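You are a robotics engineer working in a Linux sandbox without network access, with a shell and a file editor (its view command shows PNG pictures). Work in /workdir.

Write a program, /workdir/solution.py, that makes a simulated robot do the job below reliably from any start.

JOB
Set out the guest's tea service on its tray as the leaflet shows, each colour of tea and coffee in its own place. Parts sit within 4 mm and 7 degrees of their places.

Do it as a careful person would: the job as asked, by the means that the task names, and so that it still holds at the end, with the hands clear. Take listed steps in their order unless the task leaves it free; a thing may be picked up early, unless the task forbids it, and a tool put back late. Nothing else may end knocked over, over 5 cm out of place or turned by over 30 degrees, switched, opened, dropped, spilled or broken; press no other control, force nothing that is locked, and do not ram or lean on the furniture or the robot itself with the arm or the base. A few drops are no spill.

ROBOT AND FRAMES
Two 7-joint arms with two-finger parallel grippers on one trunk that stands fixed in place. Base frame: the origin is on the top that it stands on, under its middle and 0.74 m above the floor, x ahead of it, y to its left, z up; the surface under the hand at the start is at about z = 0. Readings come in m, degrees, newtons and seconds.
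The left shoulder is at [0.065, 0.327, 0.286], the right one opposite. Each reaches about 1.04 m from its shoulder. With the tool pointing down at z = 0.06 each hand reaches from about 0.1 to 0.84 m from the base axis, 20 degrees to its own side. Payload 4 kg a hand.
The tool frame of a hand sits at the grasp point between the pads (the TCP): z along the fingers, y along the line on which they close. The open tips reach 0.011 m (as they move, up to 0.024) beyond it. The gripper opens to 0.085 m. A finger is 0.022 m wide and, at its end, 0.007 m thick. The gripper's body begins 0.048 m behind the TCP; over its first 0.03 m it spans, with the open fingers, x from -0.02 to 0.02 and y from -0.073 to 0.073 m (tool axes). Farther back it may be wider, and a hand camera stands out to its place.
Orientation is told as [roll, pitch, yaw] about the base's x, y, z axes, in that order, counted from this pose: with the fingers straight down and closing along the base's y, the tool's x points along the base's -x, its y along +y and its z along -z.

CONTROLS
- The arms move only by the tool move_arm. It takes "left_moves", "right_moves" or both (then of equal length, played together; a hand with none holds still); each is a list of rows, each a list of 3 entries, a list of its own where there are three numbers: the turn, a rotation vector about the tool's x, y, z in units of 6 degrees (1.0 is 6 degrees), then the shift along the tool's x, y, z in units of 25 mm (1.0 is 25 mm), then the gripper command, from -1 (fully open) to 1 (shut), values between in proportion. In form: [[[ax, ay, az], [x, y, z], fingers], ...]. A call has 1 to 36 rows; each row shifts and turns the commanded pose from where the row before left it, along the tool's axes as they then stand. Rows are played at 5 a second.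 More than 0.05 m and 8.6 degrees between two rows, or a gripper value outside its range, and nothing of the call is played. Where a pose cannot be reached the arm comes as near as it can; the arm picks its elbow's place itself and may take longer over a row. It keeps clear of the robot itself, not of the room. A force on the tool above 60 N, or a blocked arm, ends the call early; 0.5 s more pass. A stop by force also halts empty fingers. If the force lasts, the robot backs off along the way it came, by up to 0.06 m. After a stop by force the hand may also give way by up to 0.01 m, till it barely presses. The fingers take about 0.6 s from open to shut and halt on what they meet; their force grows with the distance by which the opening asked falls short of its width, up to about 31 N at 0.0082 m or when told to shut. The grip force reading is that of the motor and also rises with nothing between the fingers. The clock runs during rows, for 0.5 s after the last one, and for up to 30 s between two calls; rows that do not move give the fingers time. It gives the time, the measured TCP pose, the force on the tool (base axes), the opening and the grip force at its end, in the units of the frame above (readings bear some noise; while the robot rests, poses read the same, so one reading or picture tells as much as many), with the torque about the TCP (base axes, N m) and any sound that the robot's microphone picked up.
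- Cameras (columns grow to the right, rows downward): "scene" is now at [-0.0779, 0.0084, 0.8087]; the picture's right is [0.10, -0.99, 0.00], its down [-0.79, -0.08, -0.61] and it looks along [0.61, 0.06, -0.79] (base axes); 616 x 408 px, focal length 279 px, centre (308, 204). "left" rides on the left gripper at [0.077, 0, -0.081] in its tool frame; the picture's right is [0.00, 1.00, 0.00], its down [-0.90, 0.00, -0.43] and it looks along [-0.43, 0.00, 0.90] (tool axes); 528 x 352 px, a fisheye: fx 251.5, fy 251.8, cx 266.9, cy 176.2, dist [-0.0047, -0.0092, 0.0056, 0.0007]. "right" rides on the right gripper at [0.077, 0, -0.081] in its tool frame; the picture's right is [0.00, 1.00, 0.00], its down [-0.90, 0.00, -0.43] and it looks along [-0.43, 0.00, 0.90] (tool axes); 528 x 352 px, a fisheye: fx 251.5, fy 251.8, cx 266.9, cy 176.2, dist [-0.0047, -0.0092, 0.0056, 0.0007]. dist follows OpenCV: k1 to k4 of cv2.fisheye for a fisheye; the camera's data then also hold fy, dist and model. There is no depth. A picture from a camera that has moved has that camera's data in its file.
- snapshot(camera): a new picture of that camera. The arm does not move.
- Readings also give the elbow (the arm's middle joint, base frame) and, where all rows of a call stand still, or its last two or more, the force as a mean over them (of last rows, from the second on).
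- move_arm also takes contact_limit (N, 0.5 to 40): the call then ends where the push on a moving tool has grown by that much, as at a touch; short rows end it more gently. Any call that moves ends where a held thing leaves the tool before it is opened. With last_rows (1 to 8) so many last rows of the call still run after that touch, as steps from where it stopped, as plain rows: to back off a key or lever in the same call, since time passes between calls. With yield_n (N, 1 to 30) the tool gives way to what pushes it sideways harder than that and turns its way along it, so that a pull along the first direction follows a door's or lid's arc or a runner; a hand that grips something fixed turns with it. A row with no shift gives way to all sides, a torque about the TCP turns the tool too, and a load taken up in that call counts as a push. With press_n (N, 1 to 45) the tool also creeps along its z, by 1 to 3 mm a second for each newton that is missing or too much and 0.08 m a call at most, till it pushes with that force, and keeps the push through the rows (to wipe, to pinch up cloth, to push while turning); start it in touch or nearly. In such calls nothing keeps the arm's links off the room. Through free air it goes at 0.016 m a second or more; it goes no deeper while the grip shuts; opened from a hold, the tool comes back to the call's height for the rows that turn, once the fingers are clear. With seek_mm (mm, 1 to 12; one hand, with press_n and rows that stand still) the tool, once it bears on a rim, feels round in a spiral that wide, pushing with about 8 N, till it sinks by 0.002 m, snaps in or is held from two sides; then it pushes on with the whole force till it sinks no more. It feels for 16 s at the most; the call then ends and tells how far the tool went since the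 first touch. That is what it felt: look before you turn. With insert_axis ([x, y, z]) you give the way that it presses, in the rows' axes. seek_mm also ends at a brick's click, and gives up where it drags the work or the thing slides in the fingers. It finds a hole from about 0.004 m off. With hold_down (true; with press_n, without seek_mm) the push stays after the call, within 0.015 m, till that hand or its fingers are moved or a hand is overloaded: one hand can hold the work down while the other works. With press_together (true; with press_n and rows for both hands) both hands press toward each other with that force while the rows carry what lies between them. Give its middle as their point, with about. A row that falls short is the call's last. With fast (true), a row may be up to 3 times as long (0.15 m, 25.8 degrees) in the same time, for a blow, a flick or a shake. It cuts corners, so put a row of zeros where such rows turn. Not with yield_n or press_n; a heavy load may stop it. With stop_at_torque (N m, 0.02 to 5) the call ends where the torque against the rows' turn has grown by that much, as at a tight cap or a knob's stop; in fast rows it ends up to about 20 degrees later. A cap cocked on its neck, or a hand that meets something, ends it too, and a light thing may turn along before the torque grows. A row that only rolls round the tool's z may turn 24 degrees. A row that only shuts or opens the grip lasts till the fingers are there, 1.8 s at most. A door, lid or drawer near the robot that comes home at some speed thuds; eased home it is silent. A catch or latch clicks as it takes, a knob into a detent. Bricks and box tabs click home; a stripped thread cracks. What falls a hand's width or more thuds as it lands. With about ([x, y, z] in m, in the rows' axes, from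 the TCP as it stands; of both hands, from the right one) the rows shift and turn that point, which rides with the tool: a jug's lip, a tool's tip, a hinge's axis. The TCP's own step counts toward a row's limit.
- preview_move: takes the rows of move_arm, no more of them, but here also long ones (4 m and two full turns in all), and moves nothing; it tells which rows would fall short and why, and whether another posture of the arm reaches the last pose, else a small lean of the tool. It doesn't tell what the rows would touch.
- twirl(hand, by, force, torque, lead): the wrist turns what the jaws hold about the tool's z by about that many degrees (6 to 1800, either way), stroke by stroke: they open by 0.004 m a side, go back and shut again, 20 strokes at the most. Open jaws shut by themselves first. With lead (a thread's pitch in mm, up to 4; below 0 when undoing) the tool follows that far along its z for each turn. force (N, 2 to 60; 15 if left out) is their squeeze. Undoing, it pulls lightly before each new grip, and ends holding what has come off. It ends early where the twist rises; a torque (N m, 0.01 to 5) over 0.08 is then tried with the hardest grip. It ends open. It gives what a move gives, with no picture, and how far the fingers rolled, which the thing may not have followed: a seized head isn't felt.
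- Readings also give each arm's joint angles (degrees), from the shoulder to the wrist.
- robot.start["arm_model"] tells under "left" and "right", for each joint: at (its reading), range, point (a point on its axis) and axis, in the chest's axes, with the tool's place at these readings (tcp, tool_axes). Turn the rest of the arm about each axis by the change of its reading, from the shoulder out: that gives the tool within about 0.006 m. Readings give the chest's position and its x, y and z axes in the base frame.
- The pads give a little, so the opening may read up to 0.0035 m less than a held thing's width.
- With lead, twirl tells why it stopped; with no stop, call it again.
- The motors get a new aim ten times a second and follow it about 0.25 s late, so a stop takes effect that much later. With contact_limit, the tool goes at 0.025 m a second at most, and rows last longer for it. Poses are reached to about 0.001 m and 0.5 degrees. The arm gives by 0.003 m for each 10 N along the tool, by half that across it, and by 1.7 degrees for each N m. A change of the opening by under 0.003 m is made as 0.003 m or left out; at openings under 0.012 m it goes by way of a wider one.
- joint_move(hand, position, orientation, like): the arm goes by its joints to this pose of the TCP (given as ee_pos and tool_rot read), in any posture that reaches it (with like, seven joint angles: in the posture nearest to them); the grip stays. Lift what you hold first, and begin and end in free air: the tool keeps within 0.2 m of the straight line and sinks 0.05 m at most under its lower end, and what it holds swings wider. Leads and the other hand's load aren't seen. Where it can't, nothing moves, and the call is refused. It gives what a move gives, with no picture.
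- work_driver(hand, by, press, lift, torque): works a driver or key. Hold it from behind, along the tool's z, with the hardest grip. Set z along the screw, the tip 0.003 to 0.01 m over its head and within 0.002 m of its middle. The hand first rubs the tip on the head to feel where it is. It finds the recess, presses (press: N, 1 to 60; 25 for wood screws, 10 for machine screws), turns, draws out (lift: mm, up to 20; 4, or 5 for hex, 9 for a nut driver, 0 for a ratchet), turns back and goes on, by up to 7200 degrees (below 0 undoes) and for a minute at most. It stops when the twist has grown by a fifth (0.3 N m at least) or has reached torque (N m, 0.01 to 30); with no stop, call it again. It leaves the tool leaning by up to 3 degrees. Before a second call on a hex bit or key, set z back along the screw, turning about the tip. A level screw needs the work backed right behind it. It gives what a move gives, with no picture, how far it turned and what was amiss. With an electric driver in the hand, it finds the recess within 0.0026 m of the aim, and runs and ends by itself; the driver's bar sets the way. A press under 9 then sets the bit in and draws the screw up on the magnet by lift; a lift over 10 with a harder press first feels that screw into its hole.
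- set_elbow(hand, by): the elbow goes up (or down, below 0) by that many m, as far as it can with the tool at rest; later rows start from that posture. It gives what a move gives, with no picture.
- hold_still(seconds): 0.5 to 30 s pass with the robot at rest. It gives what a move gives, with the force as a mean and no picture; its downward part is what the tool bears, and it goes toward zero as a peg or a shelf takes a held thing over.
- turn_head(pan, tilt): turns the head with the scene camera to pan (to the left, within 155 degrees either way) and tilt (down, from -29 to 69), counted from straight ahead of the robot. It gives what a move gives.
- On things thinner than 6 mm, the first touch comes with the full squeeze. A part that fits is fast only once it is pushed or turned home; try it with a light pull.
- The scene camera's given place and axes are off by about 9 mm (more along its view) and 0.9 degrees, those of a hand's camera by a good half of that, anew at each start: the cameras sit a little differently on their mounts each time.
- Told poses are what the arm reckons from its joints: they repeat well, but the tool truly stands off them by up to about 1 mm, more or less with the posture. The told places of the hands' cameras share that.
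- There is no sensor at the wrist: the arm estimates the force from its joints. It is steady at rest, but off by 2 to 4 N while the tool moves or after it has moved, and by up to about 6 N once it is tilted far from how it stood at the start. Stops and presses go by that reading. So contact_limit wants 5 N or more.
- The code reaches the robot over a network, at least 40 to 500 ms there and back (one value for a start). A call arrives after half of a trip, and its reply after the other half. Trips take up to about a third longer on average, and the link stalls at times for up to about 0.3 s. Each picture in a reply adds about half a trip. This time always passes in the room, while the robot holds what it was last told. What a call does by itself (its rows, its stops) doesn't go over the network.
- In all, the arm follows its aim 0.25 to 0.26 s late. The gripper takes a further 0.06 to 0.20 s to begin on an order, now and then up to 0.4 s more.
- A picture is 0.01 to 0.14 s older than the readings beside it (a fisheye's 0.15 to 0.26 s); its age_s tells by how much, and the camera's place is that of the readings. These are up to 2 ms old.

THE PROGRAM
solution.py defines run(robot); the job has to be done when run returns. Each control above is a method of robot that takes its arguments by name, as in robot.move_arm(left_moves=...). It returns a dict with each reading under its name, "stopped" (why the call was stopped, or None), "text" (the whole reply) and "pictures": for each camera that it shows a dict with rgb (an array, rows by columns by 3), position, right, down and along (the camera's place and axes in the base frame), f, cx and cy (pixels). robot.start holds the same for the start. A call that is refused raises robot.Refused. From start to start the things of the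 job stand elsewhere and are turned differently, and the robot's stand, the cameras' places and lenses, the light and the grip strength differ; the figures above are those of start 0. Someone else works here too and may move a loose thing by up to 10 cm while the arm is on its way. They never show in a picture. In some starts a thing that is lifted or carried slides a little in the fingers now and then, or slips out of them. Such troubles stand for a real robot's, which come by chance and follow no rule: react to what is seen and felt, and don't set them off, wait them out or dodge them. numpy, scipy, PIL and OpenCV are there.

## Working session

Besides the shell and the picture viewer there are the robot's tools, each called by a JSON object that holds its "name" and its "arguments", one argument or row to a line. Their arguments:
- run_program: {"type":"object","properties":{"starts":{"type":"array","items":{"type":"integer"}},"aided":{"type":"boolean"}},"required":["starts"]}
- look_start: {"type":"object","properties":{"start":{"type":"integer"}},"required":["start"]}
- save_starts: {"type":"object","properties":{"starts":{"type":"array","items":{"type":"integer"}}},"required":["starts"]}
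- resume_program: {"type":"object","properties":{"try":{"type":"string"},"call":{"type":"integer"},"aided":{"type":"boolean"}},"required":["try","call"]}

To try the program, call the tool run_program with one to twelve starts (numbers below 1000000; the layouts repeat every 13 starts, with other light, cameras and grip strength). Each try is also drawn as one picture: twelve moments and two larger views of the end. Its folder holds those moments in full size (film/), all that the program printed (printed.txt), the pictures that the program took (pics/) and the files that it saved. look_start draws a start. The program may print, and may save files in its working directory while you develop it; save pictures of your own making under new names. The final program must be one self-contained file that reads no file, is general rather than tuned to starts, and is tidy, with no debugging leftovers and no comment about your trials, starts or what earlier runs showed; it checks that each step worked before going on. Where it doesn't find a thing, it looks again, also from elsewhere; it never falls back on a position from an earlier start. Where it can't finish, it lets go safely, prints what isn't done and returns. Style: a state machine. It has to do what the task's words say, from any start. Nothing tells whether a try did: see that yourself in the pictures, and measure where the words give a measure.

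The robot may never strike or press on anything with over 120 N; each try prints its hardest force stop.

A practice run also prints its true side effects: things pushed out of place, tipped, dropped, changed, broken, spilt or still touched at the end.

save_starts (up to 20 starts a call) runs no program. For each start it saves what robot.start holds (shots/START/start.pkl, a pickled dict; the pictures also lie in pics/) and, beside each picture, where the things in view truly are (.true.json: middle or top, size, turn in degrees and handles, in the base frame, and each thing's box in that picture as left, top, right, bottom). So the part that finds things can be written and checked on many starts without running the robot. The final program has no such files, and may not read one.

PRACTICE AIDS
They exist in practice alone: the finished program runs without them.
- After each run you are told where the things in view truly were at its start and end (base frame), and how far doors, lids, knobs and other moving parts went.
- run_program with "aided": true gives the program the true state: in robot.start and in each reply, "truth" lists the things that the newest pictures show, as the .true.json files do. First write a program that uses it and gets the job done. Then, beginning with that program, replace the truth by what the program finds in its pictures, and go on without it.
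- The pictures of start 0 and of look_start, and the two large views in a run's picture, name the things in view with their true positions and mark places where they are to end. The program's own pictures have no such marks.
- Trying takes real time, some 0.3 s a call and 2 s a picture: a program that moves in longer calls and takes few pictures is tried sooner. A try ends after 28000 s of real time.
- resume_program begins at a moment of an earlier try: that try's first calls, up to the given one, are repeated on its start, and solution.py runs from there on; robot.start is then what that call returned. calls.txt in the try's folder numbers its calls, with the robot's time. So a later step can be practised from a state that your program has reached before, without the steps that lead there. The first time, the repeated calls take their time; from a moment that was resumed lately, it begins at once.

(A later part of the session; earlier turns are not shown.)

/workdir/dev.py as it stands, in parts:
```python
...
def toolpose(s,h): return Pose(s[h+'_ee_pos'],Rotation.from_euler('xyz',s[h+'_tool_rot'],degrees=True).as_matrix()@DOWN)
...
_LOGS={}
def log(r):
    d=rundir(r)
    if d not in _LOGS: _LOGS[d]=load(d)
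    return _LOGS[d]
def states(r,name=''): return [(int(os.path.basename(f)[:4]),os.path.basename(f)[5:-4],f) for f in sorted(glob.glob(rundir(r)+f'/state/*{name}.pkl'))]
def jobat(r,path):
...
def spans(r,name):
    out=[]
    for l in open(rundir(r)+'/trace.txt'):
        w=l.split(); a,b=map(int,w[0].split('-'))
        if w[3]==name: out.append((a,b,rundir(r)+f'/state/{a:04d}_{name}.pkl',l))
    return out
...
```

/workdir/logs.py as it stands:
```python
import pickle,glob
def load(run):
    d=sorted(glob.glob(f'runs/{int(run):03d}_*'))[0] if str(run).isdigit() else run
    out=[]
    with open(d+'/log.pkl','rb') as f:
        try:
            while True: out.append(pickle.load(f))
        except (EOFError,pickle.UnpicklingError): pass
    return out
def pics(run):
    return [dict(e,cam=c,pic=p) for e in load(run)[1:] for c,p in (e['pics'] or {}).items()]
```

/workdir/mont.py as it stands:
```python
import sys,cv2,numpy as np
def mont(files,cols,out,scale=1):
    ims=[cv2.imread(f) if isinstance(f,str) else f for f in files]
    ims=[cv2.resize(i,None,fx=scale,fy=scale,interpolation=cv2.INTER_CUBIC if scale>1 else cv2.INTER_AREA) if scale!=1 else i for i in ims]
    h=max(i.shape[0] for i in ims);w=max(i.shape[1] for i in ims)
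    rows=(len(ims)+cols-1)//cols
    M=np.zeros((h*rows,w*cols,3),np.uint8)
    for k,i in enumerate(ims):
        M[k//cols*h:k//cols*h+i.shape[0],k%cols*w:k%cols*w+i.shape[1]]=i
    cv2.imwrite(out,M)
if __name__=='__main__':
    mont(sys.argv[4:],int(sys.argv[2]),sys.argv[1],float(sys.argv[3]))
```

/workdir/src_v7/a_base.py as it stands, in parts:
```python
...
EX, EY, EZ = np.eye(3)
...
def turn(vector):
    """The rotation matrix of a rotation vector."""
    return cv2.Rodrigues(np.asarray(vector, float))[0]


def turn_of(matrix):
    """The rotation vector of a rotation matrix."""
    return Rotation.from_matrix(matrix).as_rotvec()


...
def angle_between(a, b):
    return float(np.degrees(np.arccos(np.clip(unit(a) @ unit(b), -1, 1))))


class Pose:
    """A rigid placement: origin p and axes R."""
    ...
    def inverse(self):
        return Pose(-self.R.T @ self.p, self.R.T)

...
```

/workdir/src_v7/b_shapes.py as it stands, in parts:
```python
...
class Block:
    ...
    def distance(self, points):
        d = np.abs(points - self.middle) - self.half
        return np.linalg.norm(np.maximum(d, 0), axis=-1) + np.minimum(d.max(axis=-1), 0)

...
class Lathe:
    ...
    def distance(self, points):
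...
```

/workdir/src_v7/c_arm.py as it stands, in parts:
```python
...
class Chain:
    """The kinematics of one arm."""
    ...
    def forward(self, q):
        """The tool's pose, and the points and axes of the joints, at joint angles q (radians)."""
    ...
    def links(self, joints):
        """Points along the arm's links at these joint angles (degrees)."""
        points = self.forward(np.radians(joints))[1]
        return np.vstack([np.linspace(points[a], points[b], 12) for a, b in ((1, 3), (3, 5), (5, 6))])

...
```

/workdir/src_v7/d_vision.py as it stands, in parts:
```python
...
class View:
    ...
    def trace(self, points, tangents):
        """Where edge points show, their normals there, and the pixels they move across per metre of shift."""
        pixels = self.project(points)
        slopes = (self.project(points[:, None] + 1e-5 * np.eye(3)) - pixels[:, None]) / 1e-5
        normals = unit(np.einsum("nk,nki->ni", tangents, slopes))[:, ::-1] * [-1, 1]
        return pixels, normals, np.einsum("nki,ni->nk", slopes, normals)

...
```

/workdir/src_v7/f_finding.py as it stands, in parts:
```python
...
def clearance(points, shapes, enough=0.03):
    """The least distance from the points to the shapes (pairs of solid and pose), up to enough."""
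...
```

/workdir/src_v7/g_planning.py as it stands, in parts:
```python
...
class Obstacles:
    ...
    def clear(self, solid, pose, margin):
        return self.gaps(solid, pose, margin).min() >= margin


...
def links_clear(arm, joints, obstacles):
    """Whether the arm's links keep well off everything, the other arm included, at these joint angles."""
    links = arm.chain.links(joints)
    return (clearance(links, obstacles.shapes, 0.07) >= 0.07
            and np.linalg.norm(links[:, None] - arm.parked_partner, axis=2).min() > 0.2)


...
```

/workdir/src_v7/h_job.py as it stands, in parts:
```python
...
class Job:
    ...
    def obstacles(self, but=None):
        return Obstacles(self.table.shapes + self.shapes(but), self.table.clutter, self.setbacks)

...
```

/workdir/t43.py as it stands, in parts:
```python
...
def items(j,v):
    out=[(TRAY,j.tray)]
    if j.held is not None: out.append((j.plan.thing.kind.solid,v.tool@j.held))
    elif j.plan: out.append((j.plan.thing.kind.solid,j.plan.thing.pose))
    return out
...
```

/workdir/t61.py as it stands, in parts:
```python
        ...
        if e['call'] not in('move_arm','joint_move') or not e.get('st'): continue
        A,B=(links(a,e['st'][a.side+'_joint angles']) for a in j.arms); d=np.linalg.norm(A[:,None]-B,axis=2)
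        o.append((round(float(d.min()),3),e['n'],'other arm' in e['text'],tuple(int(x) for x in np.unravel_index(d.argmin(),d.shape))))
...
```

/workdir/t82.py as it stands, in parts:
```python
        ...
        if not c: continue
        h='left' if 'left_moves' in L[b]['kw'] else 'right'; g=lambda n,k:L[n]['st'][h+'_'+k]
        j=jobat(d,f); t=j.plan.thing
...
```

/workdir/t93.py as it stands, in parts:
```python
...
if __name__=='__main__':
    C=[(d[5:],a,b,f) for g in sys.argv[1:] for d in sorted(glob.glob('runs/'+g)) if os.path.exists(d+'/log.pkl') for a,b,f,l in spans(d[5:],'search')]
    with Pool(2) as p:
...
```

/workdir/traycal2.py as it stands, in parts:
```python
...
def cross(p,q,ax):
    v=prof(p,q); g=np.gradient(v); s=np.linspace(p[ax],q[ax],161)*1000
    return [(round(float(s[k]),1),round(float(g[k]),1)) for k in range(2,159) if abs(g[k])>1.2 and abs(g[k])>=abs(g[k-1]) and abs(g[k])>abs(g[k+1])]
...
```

```bash
cd /workdir && cat > t94.py <<'E'
from dev import *
import collections
rows=[]
for d in sorted(glob.glob('runs/03[0-3]_*'))+sorted(glob.glob('runs/02[7-9]_*')):
    if not os.path.exists(d+'/trace.txt') or not os.path.exists(d+'/log.pkl'): continue
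    L=load(d)
    for a,b,f,l in spans(d,'carry'):
        if b<=a: continue
        kw=L[a+1]['kw']; h='left' if 'left_moves' in kw else 'right'
        s0,s1=L[a]['st'] if a else None,L[b]['st']
        if s0 is None: continue
        P0,P1=toolpose(s0,h),toolpose(s1,h)
        l0,l1=(angle_between(P.R[:,2],-EZ) for P in(P0,P1))
        rot=np.degrees(np.linalg.norm(turn_of(P0.R.T@P1.R)))
        Q=np.array([L[n]['st'][h+'_joint angles'] for n in range(a,b+1)])
        ez=min(L[n]['st'][h+'_elbow'][2] for n in range(a,b+1))
        rows.append((d[5:],a,b,h[0],round(l0),round(l1),round(rot),round(np.abs(Q[:,2]).max()),round(np.abs(Q[:,4]).max()),round(np.abs(Q[:,5]).min()),round(np.abs(Q[:,6]).max()),round(ez,2),'TROUBLE' in l))
    del L
pickle.dump(rows,open('carries.pkl','wb'))
print(len(rows))
print('run a b h lean0 lean1 rot |q3| |q5| min|q6| |q7| elbowz')
for r in rows:
    if max(r[4],r[5])>22 and r[6]>15 or r[7]>25 or r[-1]: print(*r)
print(collections.Counter((max(r[4],r[5])//10*10) for r in rows))
E
python3 t94.py
```

```text
1055
run a b h lean0 lean1 rot |q3| |q5| min|q6| |q7| elbowz
030_start73 30 31 l 17 17 0 2 27 34 90 0.6 True
030_start73 140 143 l 0 0 157 43 36 60 91 0.46 False
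030_start73 149 151 l 0 0 1 43 37 60 51 0.55 False
031_start52 114 116 r 0 0 0 0 0 45 22 0.57 True
031_start52 148 151 r 0 0 15 3 3 42 8 0.58 True
031_start52 250 253 r 0 0 3 1 1 36 32 0.61 True
031_start52 284 287 r 0 0 14 4 3 33 10 0.57 True
031_start53 115 118 l 0 0 20 4 4 42 14 0.59 True
031_start53 150 153 l 0 0 4 1 1 54 17 0.54 True
031_start53 208 211 l 0 0 23 4 3 43 26 0.58 True
031_start54 113 116 l 0 0 7 1 1 46 7 0.57 True
031_start54 150 153 l 0 0 34 8 7 43 18 0.58 True
031_start54 208 211 l 0 0 7 1 1 60 13 0.5 True
031_start54 243 246 l 0 0 23 6 6 48 58 0.54 True
031_start56 114 117 l 0 0 20 4 4 46 9 0.57 True
031_start56 151 154 l 0 0 30 6 5 54 21 0.52 True
031_start56 209 212 l 0 0 10 1 1 46 20 0.57 True
031_start56 244 247 l 0 0 16 2 2 42 43 0.59 True
031_start56 279 282 l 5 0 12 2 8 45 50 0.59 True
031_start56 314 317 l 0 0 0 0 0 43 15 0.58 True
031_start57 117 120 l 0 0 12 2 2 46 7 0.57 True
031_start57 154 157 l 0 0 28 5 4 54 21 0.52 True
031_start57 504 507 l 20 12 8 4 27 39 70 0.58 True
031_start57 539 540 l 17 17 0 0 19 64 52 0.52 True
031_start57 572 575 l 8 0 17 1 9 54 87 0.54 True
031_start57 607 610 l 0 0 6 1 1 47 4 0.57 True
031_start58 114 117 l 0 0 15 3 3 34 10 0.61 True
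031_start58 159 162 l 0 0 12 3 3 38 38 0.59 True
031_start58 289 292 l 0 0 11 1 2 44 75 0.58 True
031_start60 113 116 l 0 0 8 3 2 36 6 0.6 True
031_start60 148 151 l 0 0 17 4 3 34 28 0.61 True
031_start60 216 219 l 0 0 10 1 1 41 48 0.59 True
031_start60 251 253 l 6 6 0 2 10 37 69 0.61 True
031_start60 285 287 l 6 6 0 1 9 36 111 0.61 True
031_start60 319 322 l 6 2 17 4 5 47 96 0.57 True
031_start61 113 116 l 0 0 30 6 6 34 11 0.58 True
031_start61 138 141 l 0 0 15 3 3 49 17 0.56 True
031_start61 207 210 l 0 0 7 2 1 33 19 0.61 True
031_start61 241 244 l 0 0 17 6 4 37 49 0.6 True
031_start61 275 278 l 17 0 34 5 22 37 91 0.56 True
032_start52 113 116 r 0 0 2 1 0 44 9 0.58 True
032_start52 148 150 r 0 0 22 6 5 41 22 0.56 True
032_start52 205 208 r 0 0 15 5 4 26 20 0.56 True
032_start52 240 243 r 0 0 7 3 3 57 72 0.51 True
032_start52 275 277 r 0 0 3 1 1 55 19 0.53 True
032_start52 352 355 r 0 0 1 1 1 50 84 0.57 True
032_start52 406 409 r 0 0 121 27 24 64 148 0.51 True
032_start52 439 441 r 25 30 95 27 30 20 66 0.54 False
032_start53 113 116 l 0 0 4 0 0 57 18 0.52 True
032_start53 199 201 l 0 0 5 0 1 49 36 0.56 True
032_start53 233 236 l 0 0 12 3 3 43 53 0.58 True
032_start53 302 305 l 0 0 6 1 1 59 65 0.51 True
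032_start53 358 361 l 0 0 9 2 2 58 88 0.47 True
032_start54 89 91 l 0 0 0 2 2 59 64 0.56 True
032_start54 123 126 r 53 45 180 13 100 40 154 0.51 False
032_start54 181 184 l 0 0 26 4 4 51 19 0.5 True
032_start54 273 276 l 0 0 27 4 4 48 38 0.56 True
032_start54 308 311 l 0 0 3 1 1 50 64 0.56 True
032_start54 343 346 l 0 0 17 5 5 43 52 0.59 True
032_start54 399 402 l 0 0 130 28 23 61 70 0.48 True
032_start56 112 115 l 0 0 30 4 4 53 21 0.5 True
032_start56 208 212 l 0 0 45 12 10 37 42 0.56 True
032_start56 232 235 l 0 0 0 2 2 63 114 0.47 True
032_start56 268 271 l 10 10 129 33 16 58 97 0.45 False
032_start56 306 308 l 35 45 157 43 80 2 62 0.55 False
032_start56 339 342 l 0 0 66 13 12 63 70 0.49 True
032_start56 373 375 r 41 45 128 28 48 40 57 0.52 False
032_start57 112 115 l 1 0 29 5 5 53 21 0.5 True
032_start57 170 173 l 0 0 17 1 2 48 37 0.56 True
032_start57 205 208 l 0 0 12 3 3 40 53 0.59 True
032_start57 240 243 l 0 0 2 2 2 49 60 0.56 True
032_start57 299 302 l 0 0 0 2 2 59 114 0.47 True
032_start57 336 339 l 20 20 170 49 24 48 109 0.47 False
032_start57 368 370 l 6 11 104 33 21 50 114 0.48 False
032_start57 401 403 r 41 45 98 4 23 36 49 0.36 False
032_start57 436 439 l 0 0 1 0 0 49 129 0.58 True
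032_start58 113 116 l 0 0 18 4 3 49 18 0.56 True
032_start58 172 175 l 0 0 2 1 2 31 40 0.62 True
032_start58 206 209 l 0 0 29 6 5 36 55 0.58 True
032_start58 241 244 l 0 0 1 1 1 47 78 0.56 True
032_start58 264 267 l 0 0 35 6 6 66 74 0.49 True
032_start58 297 299 l 0 0 153 33 29 58 96 0.49 False
032_start58 318 321 l 10 9 19 6 7 57 147 0.48 True
032_start58 352 356 r 26 60 98 35 41 56 119 0.36 False
032_start58 390 392 l 0 0 179 46 39 46 82 0.55 False
032_start60 112 115 l 0 0 27 6 5 50 23 0.54 True
032_start60 171 174 l 0 0 11 4 3 33 43 0.61 True
032_start60 206 209 l 0 0 20 3 3 39 52 0.59 True
032_start60 241 244 l 6 4 3 6 2 45 85 0.57 True
032_start60 298 301 l 0 0 3 2 2 66 91 0.48 True
032_start60 331 334 l 0 0 157 42 36 60 79 0.46 False
032_start60 363 365 l 41 45 179 68 144 32 98 0.43 False
032_start60 396 399 l 0 0 89 19 16 58 57 0.51 True
032_start60 429 432 l 41 45 87 44 46 59 130 0.41 False
032_start60 461 463 l 0 0 147 34 29 55 81 0.51 False
032_start61 112 115 l 0 0 18 3 3 49 17 0.56 True
032_start61 171 174 l 0 0 30 10 7 31 40 0.61 True
032_start61 275 278 l 0 0 8 3 2 35 75 0.61 True
032_start61 310 312 l 0 0 1 2 2 43 74 0.58 True
032_start61 365 368 l 0 0 4 1 1 58 85 0.48 True
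033_start77 119 121 l 0 0 1 3 2 55 91 0.56 True
033_start77 304 306 l 30 30 15 26 28 8 74 0.43 False
033_start77 356 359 l 11 30 26 8 4 16 13 0.45 False
033_start78 471 473 r 0 0 121 27 24 64 147 0.51 False
033_start79 272 275 l 17 30 18 8 10 20 6 0.44 False
033_start79 454 456 l 0 0 26 4 4 44 44 0.58 True
033_start79 543 545 r 26 11 70 6 30 49 26 0.51 False
033_start79 575 578 l 41 44 169 17 176 27 174 0.58 True
033_start79 578 581 l 44 45 84 84 176 25 174 0.38 True
033_start79 581 583 l 45 41 87 85 129 76 44 0.38 False
033_start79 614 617 l 27 60 105 56 57 7 140 0.39 False
033_start79 649 651 l 0 0 147 35 31 53 74 0.56 False
033_start80 351 354 l 15 30 19 21 6 23 47 0.45 False
033_start80 516 518 l 0 0 173 38 33 57 69 0.48 False
033_start82 551 554 l 13 20 126 32 12 47 128 0.46 False
033_start82 559 562 l 20 13 7 32 16 71 128 0.5 False
033_start83 466 469 l 20 20 170 46 24 48 121 0.47 False
033_start84 269 272 l 42 60 24 51 37 1 102 0.35 False
033_start84 469 471 l 0 0 162 36 31 59 74 0.49 False
033_start86 310 313 l 30 30 30 27 19 18 74 0.4 False
033_start86 363 366 l 12 30 25 10 6 22 24 0.43 False
033_start86 566 568 l 0 0 157 47 40 60 90 0.52 False
033_start87 286 289 l 23 45 36 35 37 22 77 0.42 False
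033_start87 290 293 l 45 38 8 35 58 0 68 0.52 False
033_start88 458 461 l 0 0 126 50 43 65 120 0.5 False
033_start88 490 493 l 25 25 165 20 35 50 104 0.47 False
033_start88 522 524 l 41 45 172 61 130 41 118 0.5 False
033_start88 553 555 l 0 0 179 42 36 56 66 0.55 False
027_start52 48 51 l 0 0 0 1 1 26 89 0.64 True
027_start52 83 85 l 0 0 179 44 50 20 80 0.64 False
027_start52 144 147 l 45 45 121 63 30 60 132 0.37 False
027_start52 180 182 l 45 45 90 42 72 44 124 0.49 False
027_start52 201 204 l 5 0 90 23 18 42 88 0.62 True
027_start52 236 238 l 39 45 86 36 81 33 143 0.42 False
027_start52 358 361 l 10 10 3 5 8 52 67 0.47 True
027_start53 48 51 l 0 0 0 2 2 38 53 0.61 True
027_start53 102 105 l 0 0 11 2 2 46 52 0.58 True
027_start53 197 200 l 0 0 0 2 2 56 96 0.58 True
027_start53 276 278 r 45 45 149 35 106 40 151 0.52 False
027_start54 48 51 l 0 0 0 3 2 34 71 0.62 True
027_start54 102 105 l 0 0 56 14 10 40 61 0.61 True
027_start54 169 172 l 45 45 120 27 16 94 158 0.43 False
027_start54 290 293 l 0 0 0 2 2 59 86 0.56 True
027_start56 48 51 l 0 0 0 3 2 34 54 0.62 True
027_start56 101 103 l 0 0 0 3 2 42 56 0.6 True
027_start56 195 198 l 0 0 0 3 2 60 66 0.56 True
027_start57 48 51 l 0 0 0 3 2 34 62 0.62 True
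027_start57 117 120 l 45 45 98 15 37 58 155 0.49 False
027_start57 149 151 l 45 45 90 38 42 62 126 0.51 False
027_start57 157 159 l 45 45 0 41 10 47 125 0.51 False
027_start57 165 167 l 45 45 0 42 10 47 124 0.51 False
027_start57 173 175 l 45 45 0 42 9 46 124 0.51 False
027_start57 181 183 l 45 45 0 42 9 47 124 0.51 False
027_start57 189 191 l 46 45 0 42 9 47 124 0.51 False
027_start57 197 199 l 46 45 1 42 8 47 124 0.51 False
027_start57 205 207 l 45 45 0 43 8 46 124 0.51 False
027_start57 213 215 l 45 45 0 43 8 47 123 0.5 False
027_start57 221 223 l 45 45 0 44 7 47 123 0.5 False
027_start57 229 231 l 45 45 0 44 7 47 123 0.5 False
027_start57 237 239 l 46 45 1 44 7 47 123 0.5 False
027_start57 245 247 l 46 45 0 44 7 47 123 0.5 False
027_start57 251 253 l 45 45 90 42 43 63 122 0.5 False
027_start57 282 285 l 45 45 180 51 42 36 108 0.52 False
027_start57 291 293 l 46 46 0 52 6 37 114 0.5 False
027_start57 299 301 l 46 46 0 53 4 37 113 0.49 False
027_start57 307 309 l 45 46 0 54 3 37 112 0.49 False
027_start57 315 317 l 46 45 0 54 2 37 111 0.49 False
027_start57 323 325 l 46 45 0 55 3 37 110 0.48 False
027_start57 331 333 l 46 46 0 56 4 37 110 0.48 False
027_start57 339 341 l 46 46 0 57 5 37 108 0.48 False
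027_start57 347 349 l 46 46 0 57 6 37 108 0.47 False
027_start57 355 357 l 46 46 0 58 7 38 107 0.47 False
027_start57 363 365 l 46 46 0 58 7 38 106 0.47 False
027_start57 371 373 l 46 46 0 59 8 38 106 0.47 False
027_start57 379 382 l 47 45 2 59 9 37 106 0.46 False
027_start57 386 388 l 45 45 180 60 36 37 96 0.49 False
027_start57 417 419 l 45 45 90 39 41 40 124 0.55 False
027_start57 439 442 l 5 1 71 17 13 46 58 0.58 True
027_start57 559 562 l 0 0 0 2 2 59 81 0.56 True
027_start60 44 47 l 0 0 0 2 2 45 46 0.58 True
027_start60 98 101 l 0 0 56 12 9 54 45 0.55 True
027_start60 165 168 l 45 45 99 22 31 86 140 0.41 False
027_start60 298 301 l 0 0 1 8 3 54 102 0.59 True
027_start60 370 372 r 45 45 98 47 52 34 140 0.46 False
028_start52 381 383 l 10 10 0 1 6 71 48 0.46 True
028_start52 504 507 r 0 0 122 46 43 64 121 0.45 False
028_start53 175 178 l 0 0 2 2 2 51 67 0.55 True
028_start53 228 231 l 10 10 14 5 4 32 16 0.44 True
028_start53 339 342 l 13 30 23 9 6 20 22 0.43 False
028_start53 409 412 l 0 0 0 1 1 57 62 0.45 True
028_start53 528 531 l 0 0 17 3 3 42 14 0.59 True
028_start53 586 589 l 0 0 30 5 4 52 26 0.52 True
028_start53 621 622 l 1 0 1 1 0 44 26 0.58 True
028_start53 714 716 r 26 11 72 8 32 49 100 0.46 False
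028_start53 746 748 l 41 45 142 47 77 8 50 0.49 False
028_start53 749 751 l 45 45 88 50 33 31 88 0.41 False
028_start54 98 101 l 0 0 17 3 2 44 81 0.59 True
028_start54 130 133 l 24 60 138 32 43 32 136 0.43 False
028_start54 267 270 l 0 0 15 3 3 46 19 0.48 True
028_start54 363 366 l 0 0 15 2 1 56 8 0.52 True
028_start54 421 424 l 15 30 19 23 5 23 44 0.45 False
028_start54 453 456 l 0 0 8 2 2 63 14 0.45 True
028_start54 572 575 l 0 0 30 6 5 46 10 0.57 True
028_start54 597 600 l 0 0 30 5 4 52 21 0.5 True
028_start54 653 656 l 10 10 0 1 10 67 116 0.43 True
028_start54 688 690 l 0 0 172 38 33 59 84 0.48 False
028_start54 745 747 r 41 45 100 35 30 37 37 0.4 False
028_start56 99 102 l 0 0 0 3 2 53 59 0.57 True
028_start56 194 197 l 0 0 1 1 1 60 36 0.54 True
028_start56 247 250 l 0 0 22 4 4 51 6 0.49 True
028_start56 343 346 l 10 10 0 1 4 37 21 0.48 True
028_start56 398 401 l 0 0 15 2 2 53 9 0.52 True
028_start56 480 483 l 0 0 39 14 6 42 4 0.68 True
028_start56 596 599 l 0 0 10 1 1 46 7 0.57 True
028_start56 697 700 l 10 10 129 36 18 49 67 0.44 False
028_start57 227 230 l 10 10 0 1 4 42 27 0.51 True
028_start57 324 327 l 0 0 0 1 1 55 6 0.48 True
028_start57 378 380 l 0 0 0 1 1 59 12 0.52 True
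028_start57 519 522 l 0 0 11 1 1 57 14 0.5 True
028_start57 609 612 l 0 0 0 3 3 65 114 0.47 True
028_start57 642 645 l 20 20 169 44 22 48 122 0.47 False
028_start57 676 680 l 29 30 125 74 47 3 151 0.4 False
028_start57 681 684 l 30 41 11 79 47 54 56 0.36 False
028_start58 206 209 l 10 10 14 2 10 50 59 0.48 True
028_start58 390 393 l 10 10 0 2 6 56 48 0.49 True
028_start58 554 557 l 0 0 50 9 8 65 74 0.49 True
028_start58 614 616 l 27 60 110 14 32 54 62 0.51 False
028_start60 136 139 l 0 0 4 0 0 56 44 0.56 True
028_start60 232 235 l 10 10 0 2 7 44 46 0.43 True
028_start60 329 332 l 30 24 37 18 12 41 73 0.42 True
028_start60 358 360 l 28 18 44 26 30 53 88 0.45 False
028_start60 389 392 l 57 45 103 49 48 59 124 0.33 False
028_start60 450 453 l 12 30 26 10 8 25 26 0.43 False
028_start60 546 549 l 0 0 31 12 4 45 8 0.68 True
028_start60 637 640 l 0 0 5 2 2 64 91 0.49 True
028_start60 670 672 l 0 0 157 44 38 59 89 0.46 False
028_start61 353 356 l 0 0 0 2 1 46 0 0.68 True
028_start61 495 498 l 0 0 5 1 1 53 86 0.48 True
028_start61 626 628 l 41 45 173 50 133 31 119 0.53 False
028_start61 629 631 l 45 48 3 50 140 47 124 0.5 False
028_start61 661 664 l 0 0 54 11 8 58 42 0.54 True
028_start61 693 695 l 31 30 90 23 30 11 65 0.49 False
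029_start64 301 303 l 30 30 15 26 27 8 74 0.43 False
029_start64 353 356 l 11 30 27 11 6 16 21 0.45 False
029_start65 448 451 r 0 0 122 44 40 64 120 0.46 False
029_start66 406 409 l 13 30 23 9 8 20 23 0.43 False
029_start66 617 619 l 0 0 9 1 1 55 19 0.52 True
029_start66 740 742 r 25 11 70 6 30 49 26 0.51 False
029_start66 772 774 l 41 45 144 58 146 27 114 0.51 False
029_start67 290 293 l 14 30 19 20 9 23 49 0.44 False
029_start67 419 421 l 0 0 6 1 1 46 6 0.57 True
029_start67 519 523 l 0 0 173 38 32 58 68 0.48 False
029_start67 530 532 l 0 0 1 38 32 57 68 0.57 False
029_start69 462 464 l 0 0 11 1 1 57 14 0.5 True
029_start69 572 575 l 10 10 130 35 18 49 66 0.44 False
029_start70 499 502 l 20 20 170 45 21 49 111 0.47 False
029_start71 252 255 l 43 60 36 37 20 9 44 0.4 False
029_start71 457 459 l 0 0 162 36 31 57 74 0.49 False
029_start72 470 472 l 0 0 170 40 35 58 71 0.53 False
029_start72 491 494 l 10 10 159 42 27 54 59 0.49 False
029_start73 90 92 l 0 0 1 1 1 66 50 0.51 True
029_start73 291 294 l 30 30 29 26 19 17 74 0.4 False
029_start73 343 346 l 25 45 34 32 38 9 69 0.47 False
029_start73 484 486 l 0 0 21 4 4 50 7 0.55 True
029_start74 319 322 l 24 45 36 36 38 23 78 0.42 False
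029_start74 460 462 l 0 0 1 0 0 50 26 0.55 True
029_start75 240 243 l 20 31 18 14 6 1 24 0.49 False
029_start75 278 281 l 20 31 19 3 5 1 8 0.49 False
029_start75 316 319 l 20 30 18 3 4 0 7 0.49 False
029_start75 487 489 l 31 31 45 34 9 18 60 0.49 False
029_start75 515 517 l 30 30 30 16 30 36 116 0.43 False
029_start75 688 691 l 0 0 127 51 44 63 119 0.5 False
029_start75 754 756 l 42 45 175 44 136 31 129 0.55 False
029_start75 785 788 l 0 0 151 37 30 54 55 0.55 False
Counter({0: 830, 10: 97, 40: 60, 20: 31, 30: 27, 60: 8, 50: 2})
```

```bash
cd /workdir && cat > t95.py <<'E'
from dev import *
rows=pickle.load(open('carries.pkl','rb'))
out=[]
by={}
for r in rows:
    if r[7]>20: by.setdefault(r[0],[]).append(r)
for d,rs in by.items():
    L=load('runs/'+d)
    S=L[0]['start']
    if 'arm_model' not in S: continue
    for r in rs:
        h={'l':'left','r':'right'}[r[3]]
        for n in range(r[1]+1,r[2]+1):
            e=L[n]
            if e['call']!='move_arm' or e['stopped'] or 'out of reach' in e['text']: continue
            mv=e['kw'][h+'_moves']
            if len(mv)<8: continue
            P=toolpose(L[n-1]['st'],h); poses=[]
            for a,s,g in mv:
                P=P@Pose(np.array(s)*.025,turn(np.radians(np.array(a)*6))); poses.append((P.p,P.R))
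            out.append((d,n,h,S['arm_model'][h],S['chest position'],L[n-1]['st'][h+'_joint angles'],poses,e['st'][h+'_joint angles']))
pickle.dump(out,open('tracks.pkl','wb')); print(len(out))
E
python3 t95.py; cat > t96.py <<'E'
from dev import *
T=pickle.load(open('tracks.pkl','rb'))
def follow(ch,q,poses,W=np.ones(7),k=0,damp=1e-4):
    q=np.radians(q); out=[]
    for pose in poses:
        for _ in range(8):
            tool,points,axes=ch.forward(q)
            err=np.r_[pose.p-tool.p,0.3*turn_of(pose.R@tool.R.T)]
            J=np.r_[np.cross(axes,tool.p-points).T,0.3*axes.T]*W
            st=W*(J.T@np.linalg.solve(J@J.T+damp*np.eye(6),err))
            q=q+st*min(1,.15/max(np.abs(st).max(),1e-9))
            if np.linalg.norm(err)<1e-3: break
        out.append(np.degrees(q))
    return np.array(out)
if __name__=='__main__':
  E=[]
  for d,n,h,m,c,q0,poses,q1 in T:
    ch=Chain(m,np.array(c)); Q=follow(ch,q0,[Pose(*p) for p in poses]); e=Q[-1]-q1; E.append(np.abs(e).max())
    if E[-1]>15: print(d,n,np.round(q0),np.round(q1),np.round(Q[-1]))
  print(np.percentile(E,[10,50,75,90,100]))
E
python3 t96.py | tail -45
```

```text
184
028_start54 132 [  7.  29.   5. 125.  41.  33. 136.] [-91.  67. -32.  70. -16.  88. 132.] [-79.  62.  -6.  71. -33.  94. 146.]
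[ 0.2727  0.5762  0.8831  1.3588 25.5327]
```

```bash
cd /workdir && cat src/e_parts.py | head -150; grep -n "class Table" -A75 src/f_finding.py
```

```text
# --------------------------------------------------------------------------- the parts and their places

PITCHES = (0, 10, -10, 20, -20, *range(30, 136, 15), *range(-30, -136, -15))
FROM_BELOW = (*range(120, 181, 15), *range(-120, -180, -15))
ALONG = (0, 20, -20, 38, -38)
ALL_ROUND = tuple(range(-180, 180, 15))


@dataclass(frozen=True)
class Hold:
    """How the jaws take a part, in mm and degrees in the part's frame.

    The finger tips pass one of the spots by one of the depths and to one of the sides. The jaws close along y (along z
    if endwise), turned by one of the yaws, and lean about that line by one of the pitches. With feel, the tips first
    touch down."""

    width: float
    squeeze: float
    spots: tuple
    depths: tuple
    yaws: tuple = (0,)
    pitches: tuple = PITCHES
    sides: tuple = (0,)
    endwise: bool = False
    feel: bool = False


@dataclass(frozen=True, eq=False)
class Kind:
    """A sort of part.

    fold: in how many turns about its upright axis it looks the same (0 for round).
    lying: the tilts at which it rests when it has fallen over, and rolls: its turns about its own axis then.
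    body: the part without its handle.
    sign: points (mm) on a plate's notch or print, which tell its top from its foot."""

    name: str
    solid: Solid
    hue: Hue
    fold: int
    lying: tuple = ()
    holds: tuple = ()
    body: Solid = None
    rolls: tuple = (0,)
    sign: tuple = ()

    @property
    def thin(self):
        """Whether the part is a thin plate, which stands only in its holder or its slot."""
        return any(hold.width < 6 for hold in self.holds)

    @property
    def turns(self):
        return [Pose(R=about(EZ, yaw)) for yaw in range(0, 360, 360 // (self.fold or 24))]


def by_ends(height):
    """The hold by foot and top, for a part that lies with no room at its sides."""
    return Hold(height, 3, ((0, 0, height / 2),), (6, 3), (0, 180), (0,), endwise=True)


def face(xs, zs):
    """Points in the middle plane of a plate."""
    return tuple(itertools.product(xs, [0], zs))


def by_edges(width, spots, square, **way):
    """The holds for a plate that lies flat: the tips touch down beside it by a corner, or at the square pitches."""
    return tuple(Hold(width, 4, spots, (depth,), pitches=pitches, feel=True, **way)
                 for depth, pitches in ((-9.5, (45, -45)), (1, square)))


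BY_SIDES = (Hold(37.2, 3, ((0, 0, 46),), (10, 7, 4)), by_ends(50))
BY_WAIST = (Hold(28.4, 4.5, ((0, 0, 15),), (6, 3, 0)), by_ends(28.5),
            Hold(36.2, 4, ((0, 0, 0.5),), (8, 5), pitches=FROM_BELOW))

LOWER = Kind("lower divider", LOWER_DIVIDER, Hue((0.14, -0.28), (0.2, -0.6), 0.06), 2, (90,),
             (Hold(3, 3, face((0, 20, -20), [24]), (8,)),
              *by_edges(32, face(ALONG, [16]), (0,), yaws=(0, 180), endwise=True)),
             rolls=(90, -90), sign=face((-2, 2), range(22, 29)))
UPPER = Kind("upper divider", UPPER_DIVIDER, Hue((0.36, -0.03), (0.78, -0.24), 0.105), 2, (90,),
             (Hold(3, 3, face((20, -20), [30]), (10,)),
              *by_edges(40, face(ALONG, [20]), (0,), yaws=(0, 180), endwise=True)),
             rolls=(90, -90), sign=face((-2, 2), range(4, 12)))
BREAKFAST = Kind("breakfast tea", CARTON, Hue((0.65, -0.06), (1.1, -0.08), 0.08), 4, (90, 180), BY_SIDES)
MINT = Kind("mint tea", CARTON, Hue((-0.35, -0.29), (-0.6, -0.5), 0.07), 4, (90, 180), BY_SIDES)
CAMOMILE = Kind("camomile tea", CARTON, Hue((0.13, -0.72), (0.17, -1.15), 0.07), 4, (90, 180), BY_SIDES)
BERRY = Kind("berry tea", CARTON, Hue((0.23, 0.4), (0.42, 0.7), 0.07), 4, (90, 180), BY_SIDES)
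MILK = Kind("milk pot", MILK_POT, Hue((0.0, 0.0), (-0.05, 0.09), 0.035), 0, (79, 180),
            (Hold(36.4, 4.0, ((0, 0, 25.5),), (13, 9, 6)), by_ends(26),
             Hold(29.5, 4.5, ((0, 0, 8),), (4, 1), pitches=FROM_BELOW)))
TEAL = Kind("teal capsule", CAPSULE, Hue((-0.7, 0.03), (-2.6, 0.1), 0.14), 0, (102, 141, 180), BY_WAIST)
GOLD = Kind("gold capsule", CAPSULE, Hue((0.12, -0.42), (0.25, -1.1), 0.09), 0, (102, 141, 180), BY_WAIST)
WELCOME = Kind("welcome card", CARD, Hue((0.0, -0.04), (0.025, -0.085), 0.022), 2, (90,),
               (Hold(4, 4, ((0, 0, 72),), (12,)), *by_edges(60, face([0], (45, 60, 25, 75, 10)), (90, -90), yaws=(90,))),
               rolls=(90, -90), sign=face(range(-18, 19, 3), range(54, 78, 2)))
WATER = Kind("water bottle", BOTTLE, Hue((-0.22, 0.17), (-0.36, 0.25), 0.03), 0, (90,),
             (Hold(29, 12, ((0, 0, 125.5),), (11,), pitches=(0, 10, -10, 20, -20)),
              Hold(50.4, 9, ((0, 0, 55), (0, 0, 70)), (10,), pitches=(45, -45, 60, -60, 75, -75, 90, -90))))
PLATE = Kind("saucer", SAUCER, WHITE, 0, (),
             (Hold(34, 9, ((0, 34.5, 12), (0, -34.5, 12)), (2,), pitches=(0,), feel=True),))
COFFEE_CUP = Kind("cup", CUP, WHITE, 1, (86, 61, 180),
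                  (Hold(56, 9, ((0, 0, 48), (0, 0, 36), (0, 0, 26)), (16, 8, 4), yaws=ALL_ROUND),
                   Hold(56, 9, ((0, 0, 28),), (8,), (0, 180), ALL_ROUND, sides=(17, -17), endwise=True)),
                  CUP_BODY, (50, -50))

DIVIDERS = (LOWER, UPPER)

# Things of the room that are no part of the job, and have to be left alone.
BYSTANDERS = [Kind("case", CASE, Hue((-0.06, -0.19), (-0.11, -0.28), 0.04), 2),
              Kind("booklet", BOOKLET, Hue((-0.025, -0.02), (0.035, -0.07), 0.035, light=(1.2, 1.45)), 2),
              Kind("beaker", BEAKER, Hue((0.0, 0.05), (0.02, -0.03), 0.06, light=(0.7, 0.45)), 0)]


@dataclass(eq=False)
class Thing:
    """A part where it was seen last; studied once it has been looked at there from all sides.

    merit tells whether the pictures show such a part there at all, rank which of two fits is the truer."""

    kind: Kind
    pose: Pose
    merit: float = 0.0
    rank: float = 0.0
    studied: bool = False

    @property
    def fallen(self):
        return self.pose.tilt > 35

    @property
    def upright(self):
        return self.pose.tilt < 9

    @property
    def middle(self):
        return self.pose(self.kind.solid.middle)

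    @property
    def shape(self):
        return self.kind.solid, self.pose


@dataclass(frozen=True, eq=False)
class Place:
    """Where a part belongs, in mm and degrees in the tray's frame.

    entry is how deep the part goes in, and leeway how far short of that it may stop and still count as in.
39:class Table:
40-    """What stays put: the top, the tray, the mats, the leaflet, and things that are no part of the job.
41-
42-    filled holds the tray's places that have their parts."""
43-
44-    def __init__(self, tray, views, filled):
45-        self.tray, self.filled = tray, filled
46-        self.frame = tray @ Pose([-0.45, -0.7, 0])
47-        self.size = (250, 440)
48-        self.cells = self.frame(np.array(list(np.ndindex(*self.size, 1))) * CELL)
49-        self.leaflet = self.find_leaflet(views)
50-        self.mats = self.find_mats(views)
51-        self.holders = {}
52-        taken = self.under([(TRAY, tray), *self.mats], 6 * MM)
53-        bare = self.opened(mean_tint(views, self.cells, TABLE_HUE) > 0.5) | taken
54-        labels, _ = ndimage.label(bare)
55-        self.top = np.zeros(self.size, bool)
56-        self.top[ndimage.find_objects(labels)[labels[self.index(tray.p)] - 1]] = True
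57-        local = self.leaflet.inverse(self.cells)
58-        self.behind_leaflet = ((local[:, 2] < 0) & (np.abs(local[:, 1]) < 0.216)).reshape(self.size)
59-        self.clutter = np.zeros((0, 3))
60-
61-    def index(self, points):
62-        at = np.round(self.frame.inverse(points)[..., :2] / CELL).astype(int)
63-        return at[..., 0].clip(0, self.size[0] - 1), at[..., 1].clip(0, self.size[1] - 1)
64-
65-    def opened(self, mask, size=3):
66-        return ndimage.binary_opening(mask.reshape(self.size), np.ones((size, size)))
67-
68-    def under(self, shapes, margin):
69-        """The cells that the shapes stand over."""
70-        mask = np.zeros(self.size, np.uint8)
71-        for solid, pose in shapes:
72-            cv2.fillConvexPoly(mask, cv2.convexHull(np.c_[self.index(pose(solid.skin))[::-1]].astype(np.int32)), 1)
73-        return ndimage.distance_transform_edt(mask == 0) * CELL <= margin
74-
75-    def find_leaflet(self, views):
76-        shifts, best = grid(0.07, 0.1, 4 * MM), []
77-        for yaw in np.arange(-12, 12.1, 1.2):
78-            pose = self.tray @ Pose([-0.19, 0, 8 * MM], about(EZ, yaw) @ about(EY, 59))
79-            fits, seen = np.sum([agreement(LEAFLET, pose, view, shifts, 80) for view in views], axis=0)
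80-            score = fits / (seen + 0.2)
81-            best.append((score.max(), pose.shifted(shifts[score.argmax()])))
82-        score, pose = max(best, key=lambda pair: pair[0])
83-        if score < 0.2:
84-            raise Trouble("the leaflet's stand was not found")
85-        return align(LEAFLET, pose, views, (10, 10, 0, 0, 0, 3)).pose
86-
87-    def find_mats(self, views):
88-        labels, count = ndimage.label(self.opened(mean_tint(views, self.cells + EZ * MAT, MAT_HUE) > 0.4))
89-        patches = [self.cells[labels.ravel() == label] for label in range(1, count + 1)]
90-        mats = []
91-        for side in (-1, 1):
92-            own = [patch for patch in patches
93-                   if len(patch) > 150 and 0.15 < side * self.tray.inverse(patch.mean(axis=0))[1] < 0.46]
94-            if own:
95-                centre, size, yaw = cv2.minAreaRect(np.vstack(own)[:, :2].astype(np.float32))
96-                x, y = (np.array(size) + CELL) / 2 / MM
97-                mats.append((Solid(Block((-x, -y, 0), (x, y, MAT / MM))), level(*centre, 0, yaw)))
98-        return mats
99-
100-    def map_clutter(self, views, things):
101-        """Notes where things stand that are no part of the job, from the colour of the top."""
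102-        bare = np.zeros(len(self.cells), bool)
103-        for hue, z in ((TABLE_HUE, 0.0), (MAT_HUE, MAT)):
104-            likeness, weights = tints(views, self.cells + EZ * z, hue)
105-            bare |= ((likeness > 0.3) & (weights > 0)).any(axis=0)
106-        known = self.under([(TRAY, self.tray), *self.mats, *(thing.shape for thing in things)], 12 * MM)
107-        strange = (~bare & (weights > 0).any(axis=0)).reshape(self.size) & ~known & ~self.behind_leaflet
108-        strange = self.opened(strange & ndimage.binary_erosion(self.top, iterations=5), 5)
109-        spread = np.indices(self.size).sum(axis=0) % 2 == 0
110-        self.clutter = np.vstack([self.cells[(strange & spread).ravel()] + EZ * z for z in (0.02, 0.04, 0.06, 0.08)])
111-
112-    def inside_mat(self, points):
113-        """How far the points lie inside a mat's border; below zero outside."""
114-        return np.max([np.full(len(points), -1.0)] + [(mat.pieces[0].half - np.abs(pose.inverse(points)))[:, :2].min(axis=1)
```

```bash
cd /workdir && cat > p_.py <<'E'
from dev import *
r='033_start79'
f=[f for n,s,f in states(r) if n==581 and s=='recover'][0]
j=jobat(r,f); a=j.arms[1]; L=log(r)
print(L[581]['text'])
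print('tray',j.tray.p,j.tray.yaw)
for n in (577,580,581,582,583):
    q=L[n]['st']['left_joint angles']; lk=a.chain.links(q); ob=j.obstacles(but=j.plan.thing)
    print(n,L[n]['st']['left_elbow'],links_clear(a,q,ob),np.linalg.norm(lk[:,None]-a.parked_partner,axis=2).min().round(3))
    print(a.chain.forward(np.radians(q))[1].round(3).tolist())
    for s,p in j.table.shapes: print('   ',p.p.round(2),(p(s.skin).max(0)).round(2),[round(float(s.distance(p.inverse(lk[i:i+12])).min()),3) for i in(0,12,24)])
E
python3 p_.py | cut -c1-400
```

```text
clock: 1234.9
left_ee_pos: [0.5296, 0.0086, 0.1013]
left_tool_rot: [-43.6, 13.3, 77.9]
left_contact_force: [1.9, -1.5, -1.5]
left_torque: [0.2, 0.21, 0.06]
left_opening: 0.0568
left_gripper_force: 32.1
left_joint angles: [-5.6, 78.3, -83.5, 122.9, 129.4, 82.0, -27.6]
left_elbow: [0.4681, 0.3811, 0.3772]
right_ee_pos: [0.36, -0.5503, 0.38]
right_tool_rot: [0.1, -0.1, 145.1]
right_contact_force: [-0.3, -0.1, -1.2]
right_torque: [-0.07, 0.01, 0.07]
right_opening: 0.0852
right_gripper_force: 0.1
right_joint angles: [-32.2, 7.9, 5.0, 84.5, -0.5, 87.8, 2.2]
right_elbow: [0.106, -0.3661, 0.7028]
left joints allow a turn about the tool's z of: [290.0, -180.0]
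the left upper arm leant on something, up to 69 N
chest position: [-0.0001, -0.0002, 0.2858]
chest axes: [[1.0, 0.0, 0.0001], [0.0, 1.0, 0.0002], [-0.0001, -0.0002, 1.0]]
head pan, tilt: [22.9, 53.3]
hardest press of base, trunk or arm so far: 69 N
stops so far: 1
stopped in row 6 (left hand): the arm was blocked (upper arm on something outside); the commanded pose is now the measured one
tray [0.5292 0.365  0.    ] -0.05248298641102743
577 [0.3262, 0.2481, 0.6009] True 0.569
[[0.06, 0.33, 0.158], [0.062, 0.335, 0.286], [0.197, 0.297, 0.443], [0.326, 0.248, 0.601], [0.351, 0.18, 0.406], [0.365, 0.148, 0.305], [0.452, 0.073, 0.184]]
    [0.53 0.36 0.  ] [0.66 0.54 0.03] [0.425, 0.284, 0.199]
    [0.36 0.43 0.01] [0.37 0.66 0.27] [0.115, 0.158, 0.158]
    [0.55 0.07 0.  ] [0.71 0.18 0.01] [0.457, 0.298, 0.175]
    [0.55 0.66 0.  ] [0.71 0.77 0.01] [0.481, 0.501, 0.499]
    [0.42 0.62 0.01] [0.43 0.64 0.02] [0.513, 0.537, 0.536]
    [0.59 0.13 0.01] [0.6  0.16 0.02] [0.59, 0.36, 0.213]
    [0.48 0.62 0.01] [0.49 0.64 0.02] [0.556, 0.545, 0.542]
580 [0.4629, 0.383, 0.3942] False 0.522
[[0.06, 0.33, 0.158], [0.059, 0.335, 0.286], [0.262, 0.363, 0.337], [0.463, 0.383, 0.394], [0.377, 0.2, 0.344], [0.334, 0.107, 0.316], [0.437, 0.052, 0.196]]
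    [0.53 0.36 0.  ] [0.66 0.54 0.03] [0.337, 0.307, 0.221]
    [0.36 0.43 0.01] [0.37 0.66 0.27] [0.053, 0.158, 0.159]
    [0.55 0.07 0.  ] [0.71 0.18 0.01] [0.399, 0.312, 0.187]
    [0.55 0.66 0.  ] [0.71 0.77 0.01] [0.399, 0.42, 0.532]
    [0.42 0.62 0.01] [0.43 0.64 0.02] [0.419, 0.435, 0.572]
    [0.59 0.13 0.01] [0.6  0.16 0.02] [0.454, 0.384, 0.236]
    [0.48 0.62 0.01] [0.49 0.64 0.02] [0.429, 0.433, 0.576]
581 [0.4681, 0.3811, 0.3772] False 0.517
[[0.06, 0.33, 0.158], [0.059, 0.335, 0.286], [0.264, 0.362, 0.328], [0.468, 0.381, 0.377], [0.377, 0.197, 0.341], [0.332, 0.103, 0.32], [0.439, 0.052, 0.202]]
    [0.53 0.36 0.  ] [0.66 0.54 0.03] [0.327, 0.309, 0.226]
    [0.36 0.43 0.01] [0.37 0.66 0.27] [0.047, 0.159, 0.162]
    [0.55 0.07 0.  ] [0.71 0.18 0.01] [0.39, 0.316, 0.193]
    [0.55 0.66 0.  ] [0.71 0.77 0.01] [0.39, 0.406, 0.535]
    [0.42 0.62 0.01] [0.43 0.64 0.02] [0.41, 0.422, 0.575]
    [0.59 0.13 0.01] [0.6  0.16 0.02] [0.439, 0.383, 0.24]
    [0.48 0.62 0.01] [0.49 0.64 0.02] [0.417, 0.42, 0.578]
582 [0.4651, 0.383, 0.388] False 0.518
[[0.06, 0.33, 0.158], [0.059, 0.335, 0.286], [0.262, 0.363, 0.334], [0.465, 0.383, 0.388], [0.376, 0.198, 0.353], [0.332, 0.104, 0.332], [0.438, 0.052, 0.213]]
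    [0.53 0.36 0.  ] [0.66 0.54 0.03] [0.334, 0.32, 0.235]
    [0.36 0.43 0.01] [0.37 0.66 0.27] [0.051, 0.164, 0.166]
    [0.55 0.07 0.  ] [0.71 0.18 0.01] [0.396, 0.328, 0.204]
    [0.55 0.66 0.  ] [0.71 0.77 0.01] [0.396, 0.415, 0.54]
    [0.42 0.62 0.01] [0.43 0.64 0.02] [0.415, 0.43, 0.58]
    [0.59 0.13 0.01] [0.6  0.16 0.02] [0.449, 0.393, 0.249]
    [0.48 0.62 0.01] [0.49 0.64 0.02] [0.425, 0.428, 0.582]
583 [0.4343, 0.2701, 0.4689] True 0.452
[[0.06, 0.33, 0.158], [0.061, 0.335, 0.286], [0.25, 0.307, 0.375], [0.434, 0.27, 0.469], [0.355, 0.114, 0.356], [0.315, 0.036, 0.296], [0.425, 0.024, 0.169]]
    [0.53 0.36 0.  ] [0.66 0.54 0.03] [0.381, 0.323, 0.222]
    [0.36 0.43 0.01] [0.37 0.66 0.27] [0.078, 0.184, 0.196]
    [0.55 0.07 0.  ] [0.71 0.18 0.01] [0.414, 0.296, 0.16]
    [0.55 0.66 0.  ] [0.71 0.77 0.01] [0.461, 0.537, 0.551]
    [0.42 0.62 0.01] [0.43 0.64 0.02] [0.49, 0.558, 0.595]
    [0.59 0.13 0.01] [0.6  0.16 0.02] [0.485, 0.391, 0.234]
    [0.48 0.62 0.01] [0.49 0.64 0.02] [0.517, 0.559, 0.597]
```

```bash
cd /workdir && cat > t97.py <<'E'
from dev import *
from t96 import follow
res=[]
for d in sorted(glob.glob('runs/033_*'))+sorted(glob.glob('runs/029_*'))+sorted(glob.glob('runs/032_*')):
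    if not os.path.exists(d+'/trace.txt') or not os.path.exists(d+'/log.pkl'): continue
    S=states(d); f=[s for s in S if s[1]=='approach']
    if not f: continue
    try: j=jobat(d,f[0][2])
    except Exception as e: print(d,e); continue
    L=log(d); shapes=j.table.shapes
    for e in L[2:]:
        if e['call'] not in('joint_move','move_arm'): continue
        kw=e['kw']; h=kw.get('hand') or ('left' if 'left_moves' in kw else 'right'); a=j.arms[h=='left']
        q0,q1=L[e['n']-1]['st'][h+'_joint angles'],e['st'][h+'_joint angles']
        Q=np.linspace(q0,q1,10) if e['call']=='joint_move' else [q1]
        c=min(clearance(a.chain.links(q),shapes,0.2) for q in Q)
        res.append((round(c,3),d[5:],e['n'],e['call'],h,e['tag']))
    _LOGS_=None
    import dev; dev._LOGS.clear()
res.sort()
for r in res[:25]: print(r)
print([r for r in res if r[3]=='joint_move'][:10])
print(len(res))
E
time python3 t97.py
```

```text
(np.float64(0.047), '033_start79', 581, 'move_arm', 'left', 'carry:cup')
(np.float64(0.051), '033_start79', 582, 'move_arm', 'left', 'carry:cup')
(np.float64(0.053), '033_start79', 580, 'move_arm', 'left', 'carry:cup')
(np.float64(0.053), '033_start79', 616, 'move_arm', 'left', 'carry:cup')
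(np.float64(0.054), '032_start58', 354, 'move_arm', 'right', 'carry:cup')
(np.float64(0.054), '032_start58', 355, 'move_arm', 'right', 'carry:cup')
(np.float64(0.057), '032_start58', 363, 'move_arm', 'right', 'seat:cup')
(np.float64(0.057), '032_start58', 364, 'move_arm', 'right', 'release:cup')
(np.float64(0.06), '029_start66', 472, 'move_arm', 'left', 'approach:gold capsule')
(np.float64(0.06), '032_start57', 293, 'move_arm', 'left', 'approach:cup')
(np.float64(0.06), '033_start79', 317, 'move_arm', 'left', 'approach:gold capsule')
(np.float64(0.061), '029_start70', 472, 'move_arm', 'left', 'approach:cup')
(np.float64(0.061), '032_start60', 431, 'move_arm', 'left', 'carry:cup')
(np.float64(0.061), '033_start83', 439, 'move_arm', 'left', 'approach:cup')
(np.float64(0.063), '029_start66', 700, 'move_arm', 'left', 'approach:cup')
(np.float64(0.063), '029_start69', 315, 'move_arm', 'left', 'approach:gold capsule')
(np.float64(0.063), '029_start71', 320, 'move_arm', 'left', 'approach:gold capsule')
(np.float64(0.063), '029_start71', 449, 'move_arm', 'left', 'approach:cup')
(np.float64(0.063), '032_start58', 256, 'move_arm', 'left', 'approach:cup')
(np.float64(0.063), '032_start60', 368, 'move_arm', 'left', 'seat:cup')
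(np.float64(0.063), '032_start60', 369, 'move_arm', 'left', 'release:cup')
(np.float64(0.063), '033_start79', 503, 'move_arm', 'left', 'approach:cup')
(np.float64(0.063), '033_start82', 355, 'move_arm', 'left', 'approach:gold capsule')
(np.float64(0.063), '033_start84', 271, 'move_arm', 'left', 'carry:teal capsule')
(np.float64(0.063), '033_start84', 461, 'move_arm', 'left', 'approach:cup')
[(np.float64(0.07), '029_start71', 448, 'joint_move', 'left', 'approach:cup'), (np.float64(0.071), '032_start58', 255, 'joint_move', 'left', 'approach:cup'), (np.float64(0.071), '032_start58', 288, 'joint_move', 'left', 'approach:cup'), (np.float64(0.071), '032_start58', 332, 'joint_move', 'left', 'study'), (np.float64(0.071), '032_start58', 334, 'joint_move', 'left', 'study'), (np.float64(0.071), '033_start84', 460, 'joint_move', 'left', 'approach:cup'), (np.float64(0.072), '029_start71', 241, 'joint_move', 'left', 'study'), (np.float64(0.072), '029_start75', 679, 'joint_move', 'left', 'approach:cup'), (np.float64(0.072), '033_start88', 449, 'joint_move', 'left', 'approach:cup'), (np.float64(0.073), '033_start84', 258, 'joint_move', 'left', 'study')]
12077
real	0m21.995s
user	0m24.259s
sys	0m0.856s
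```

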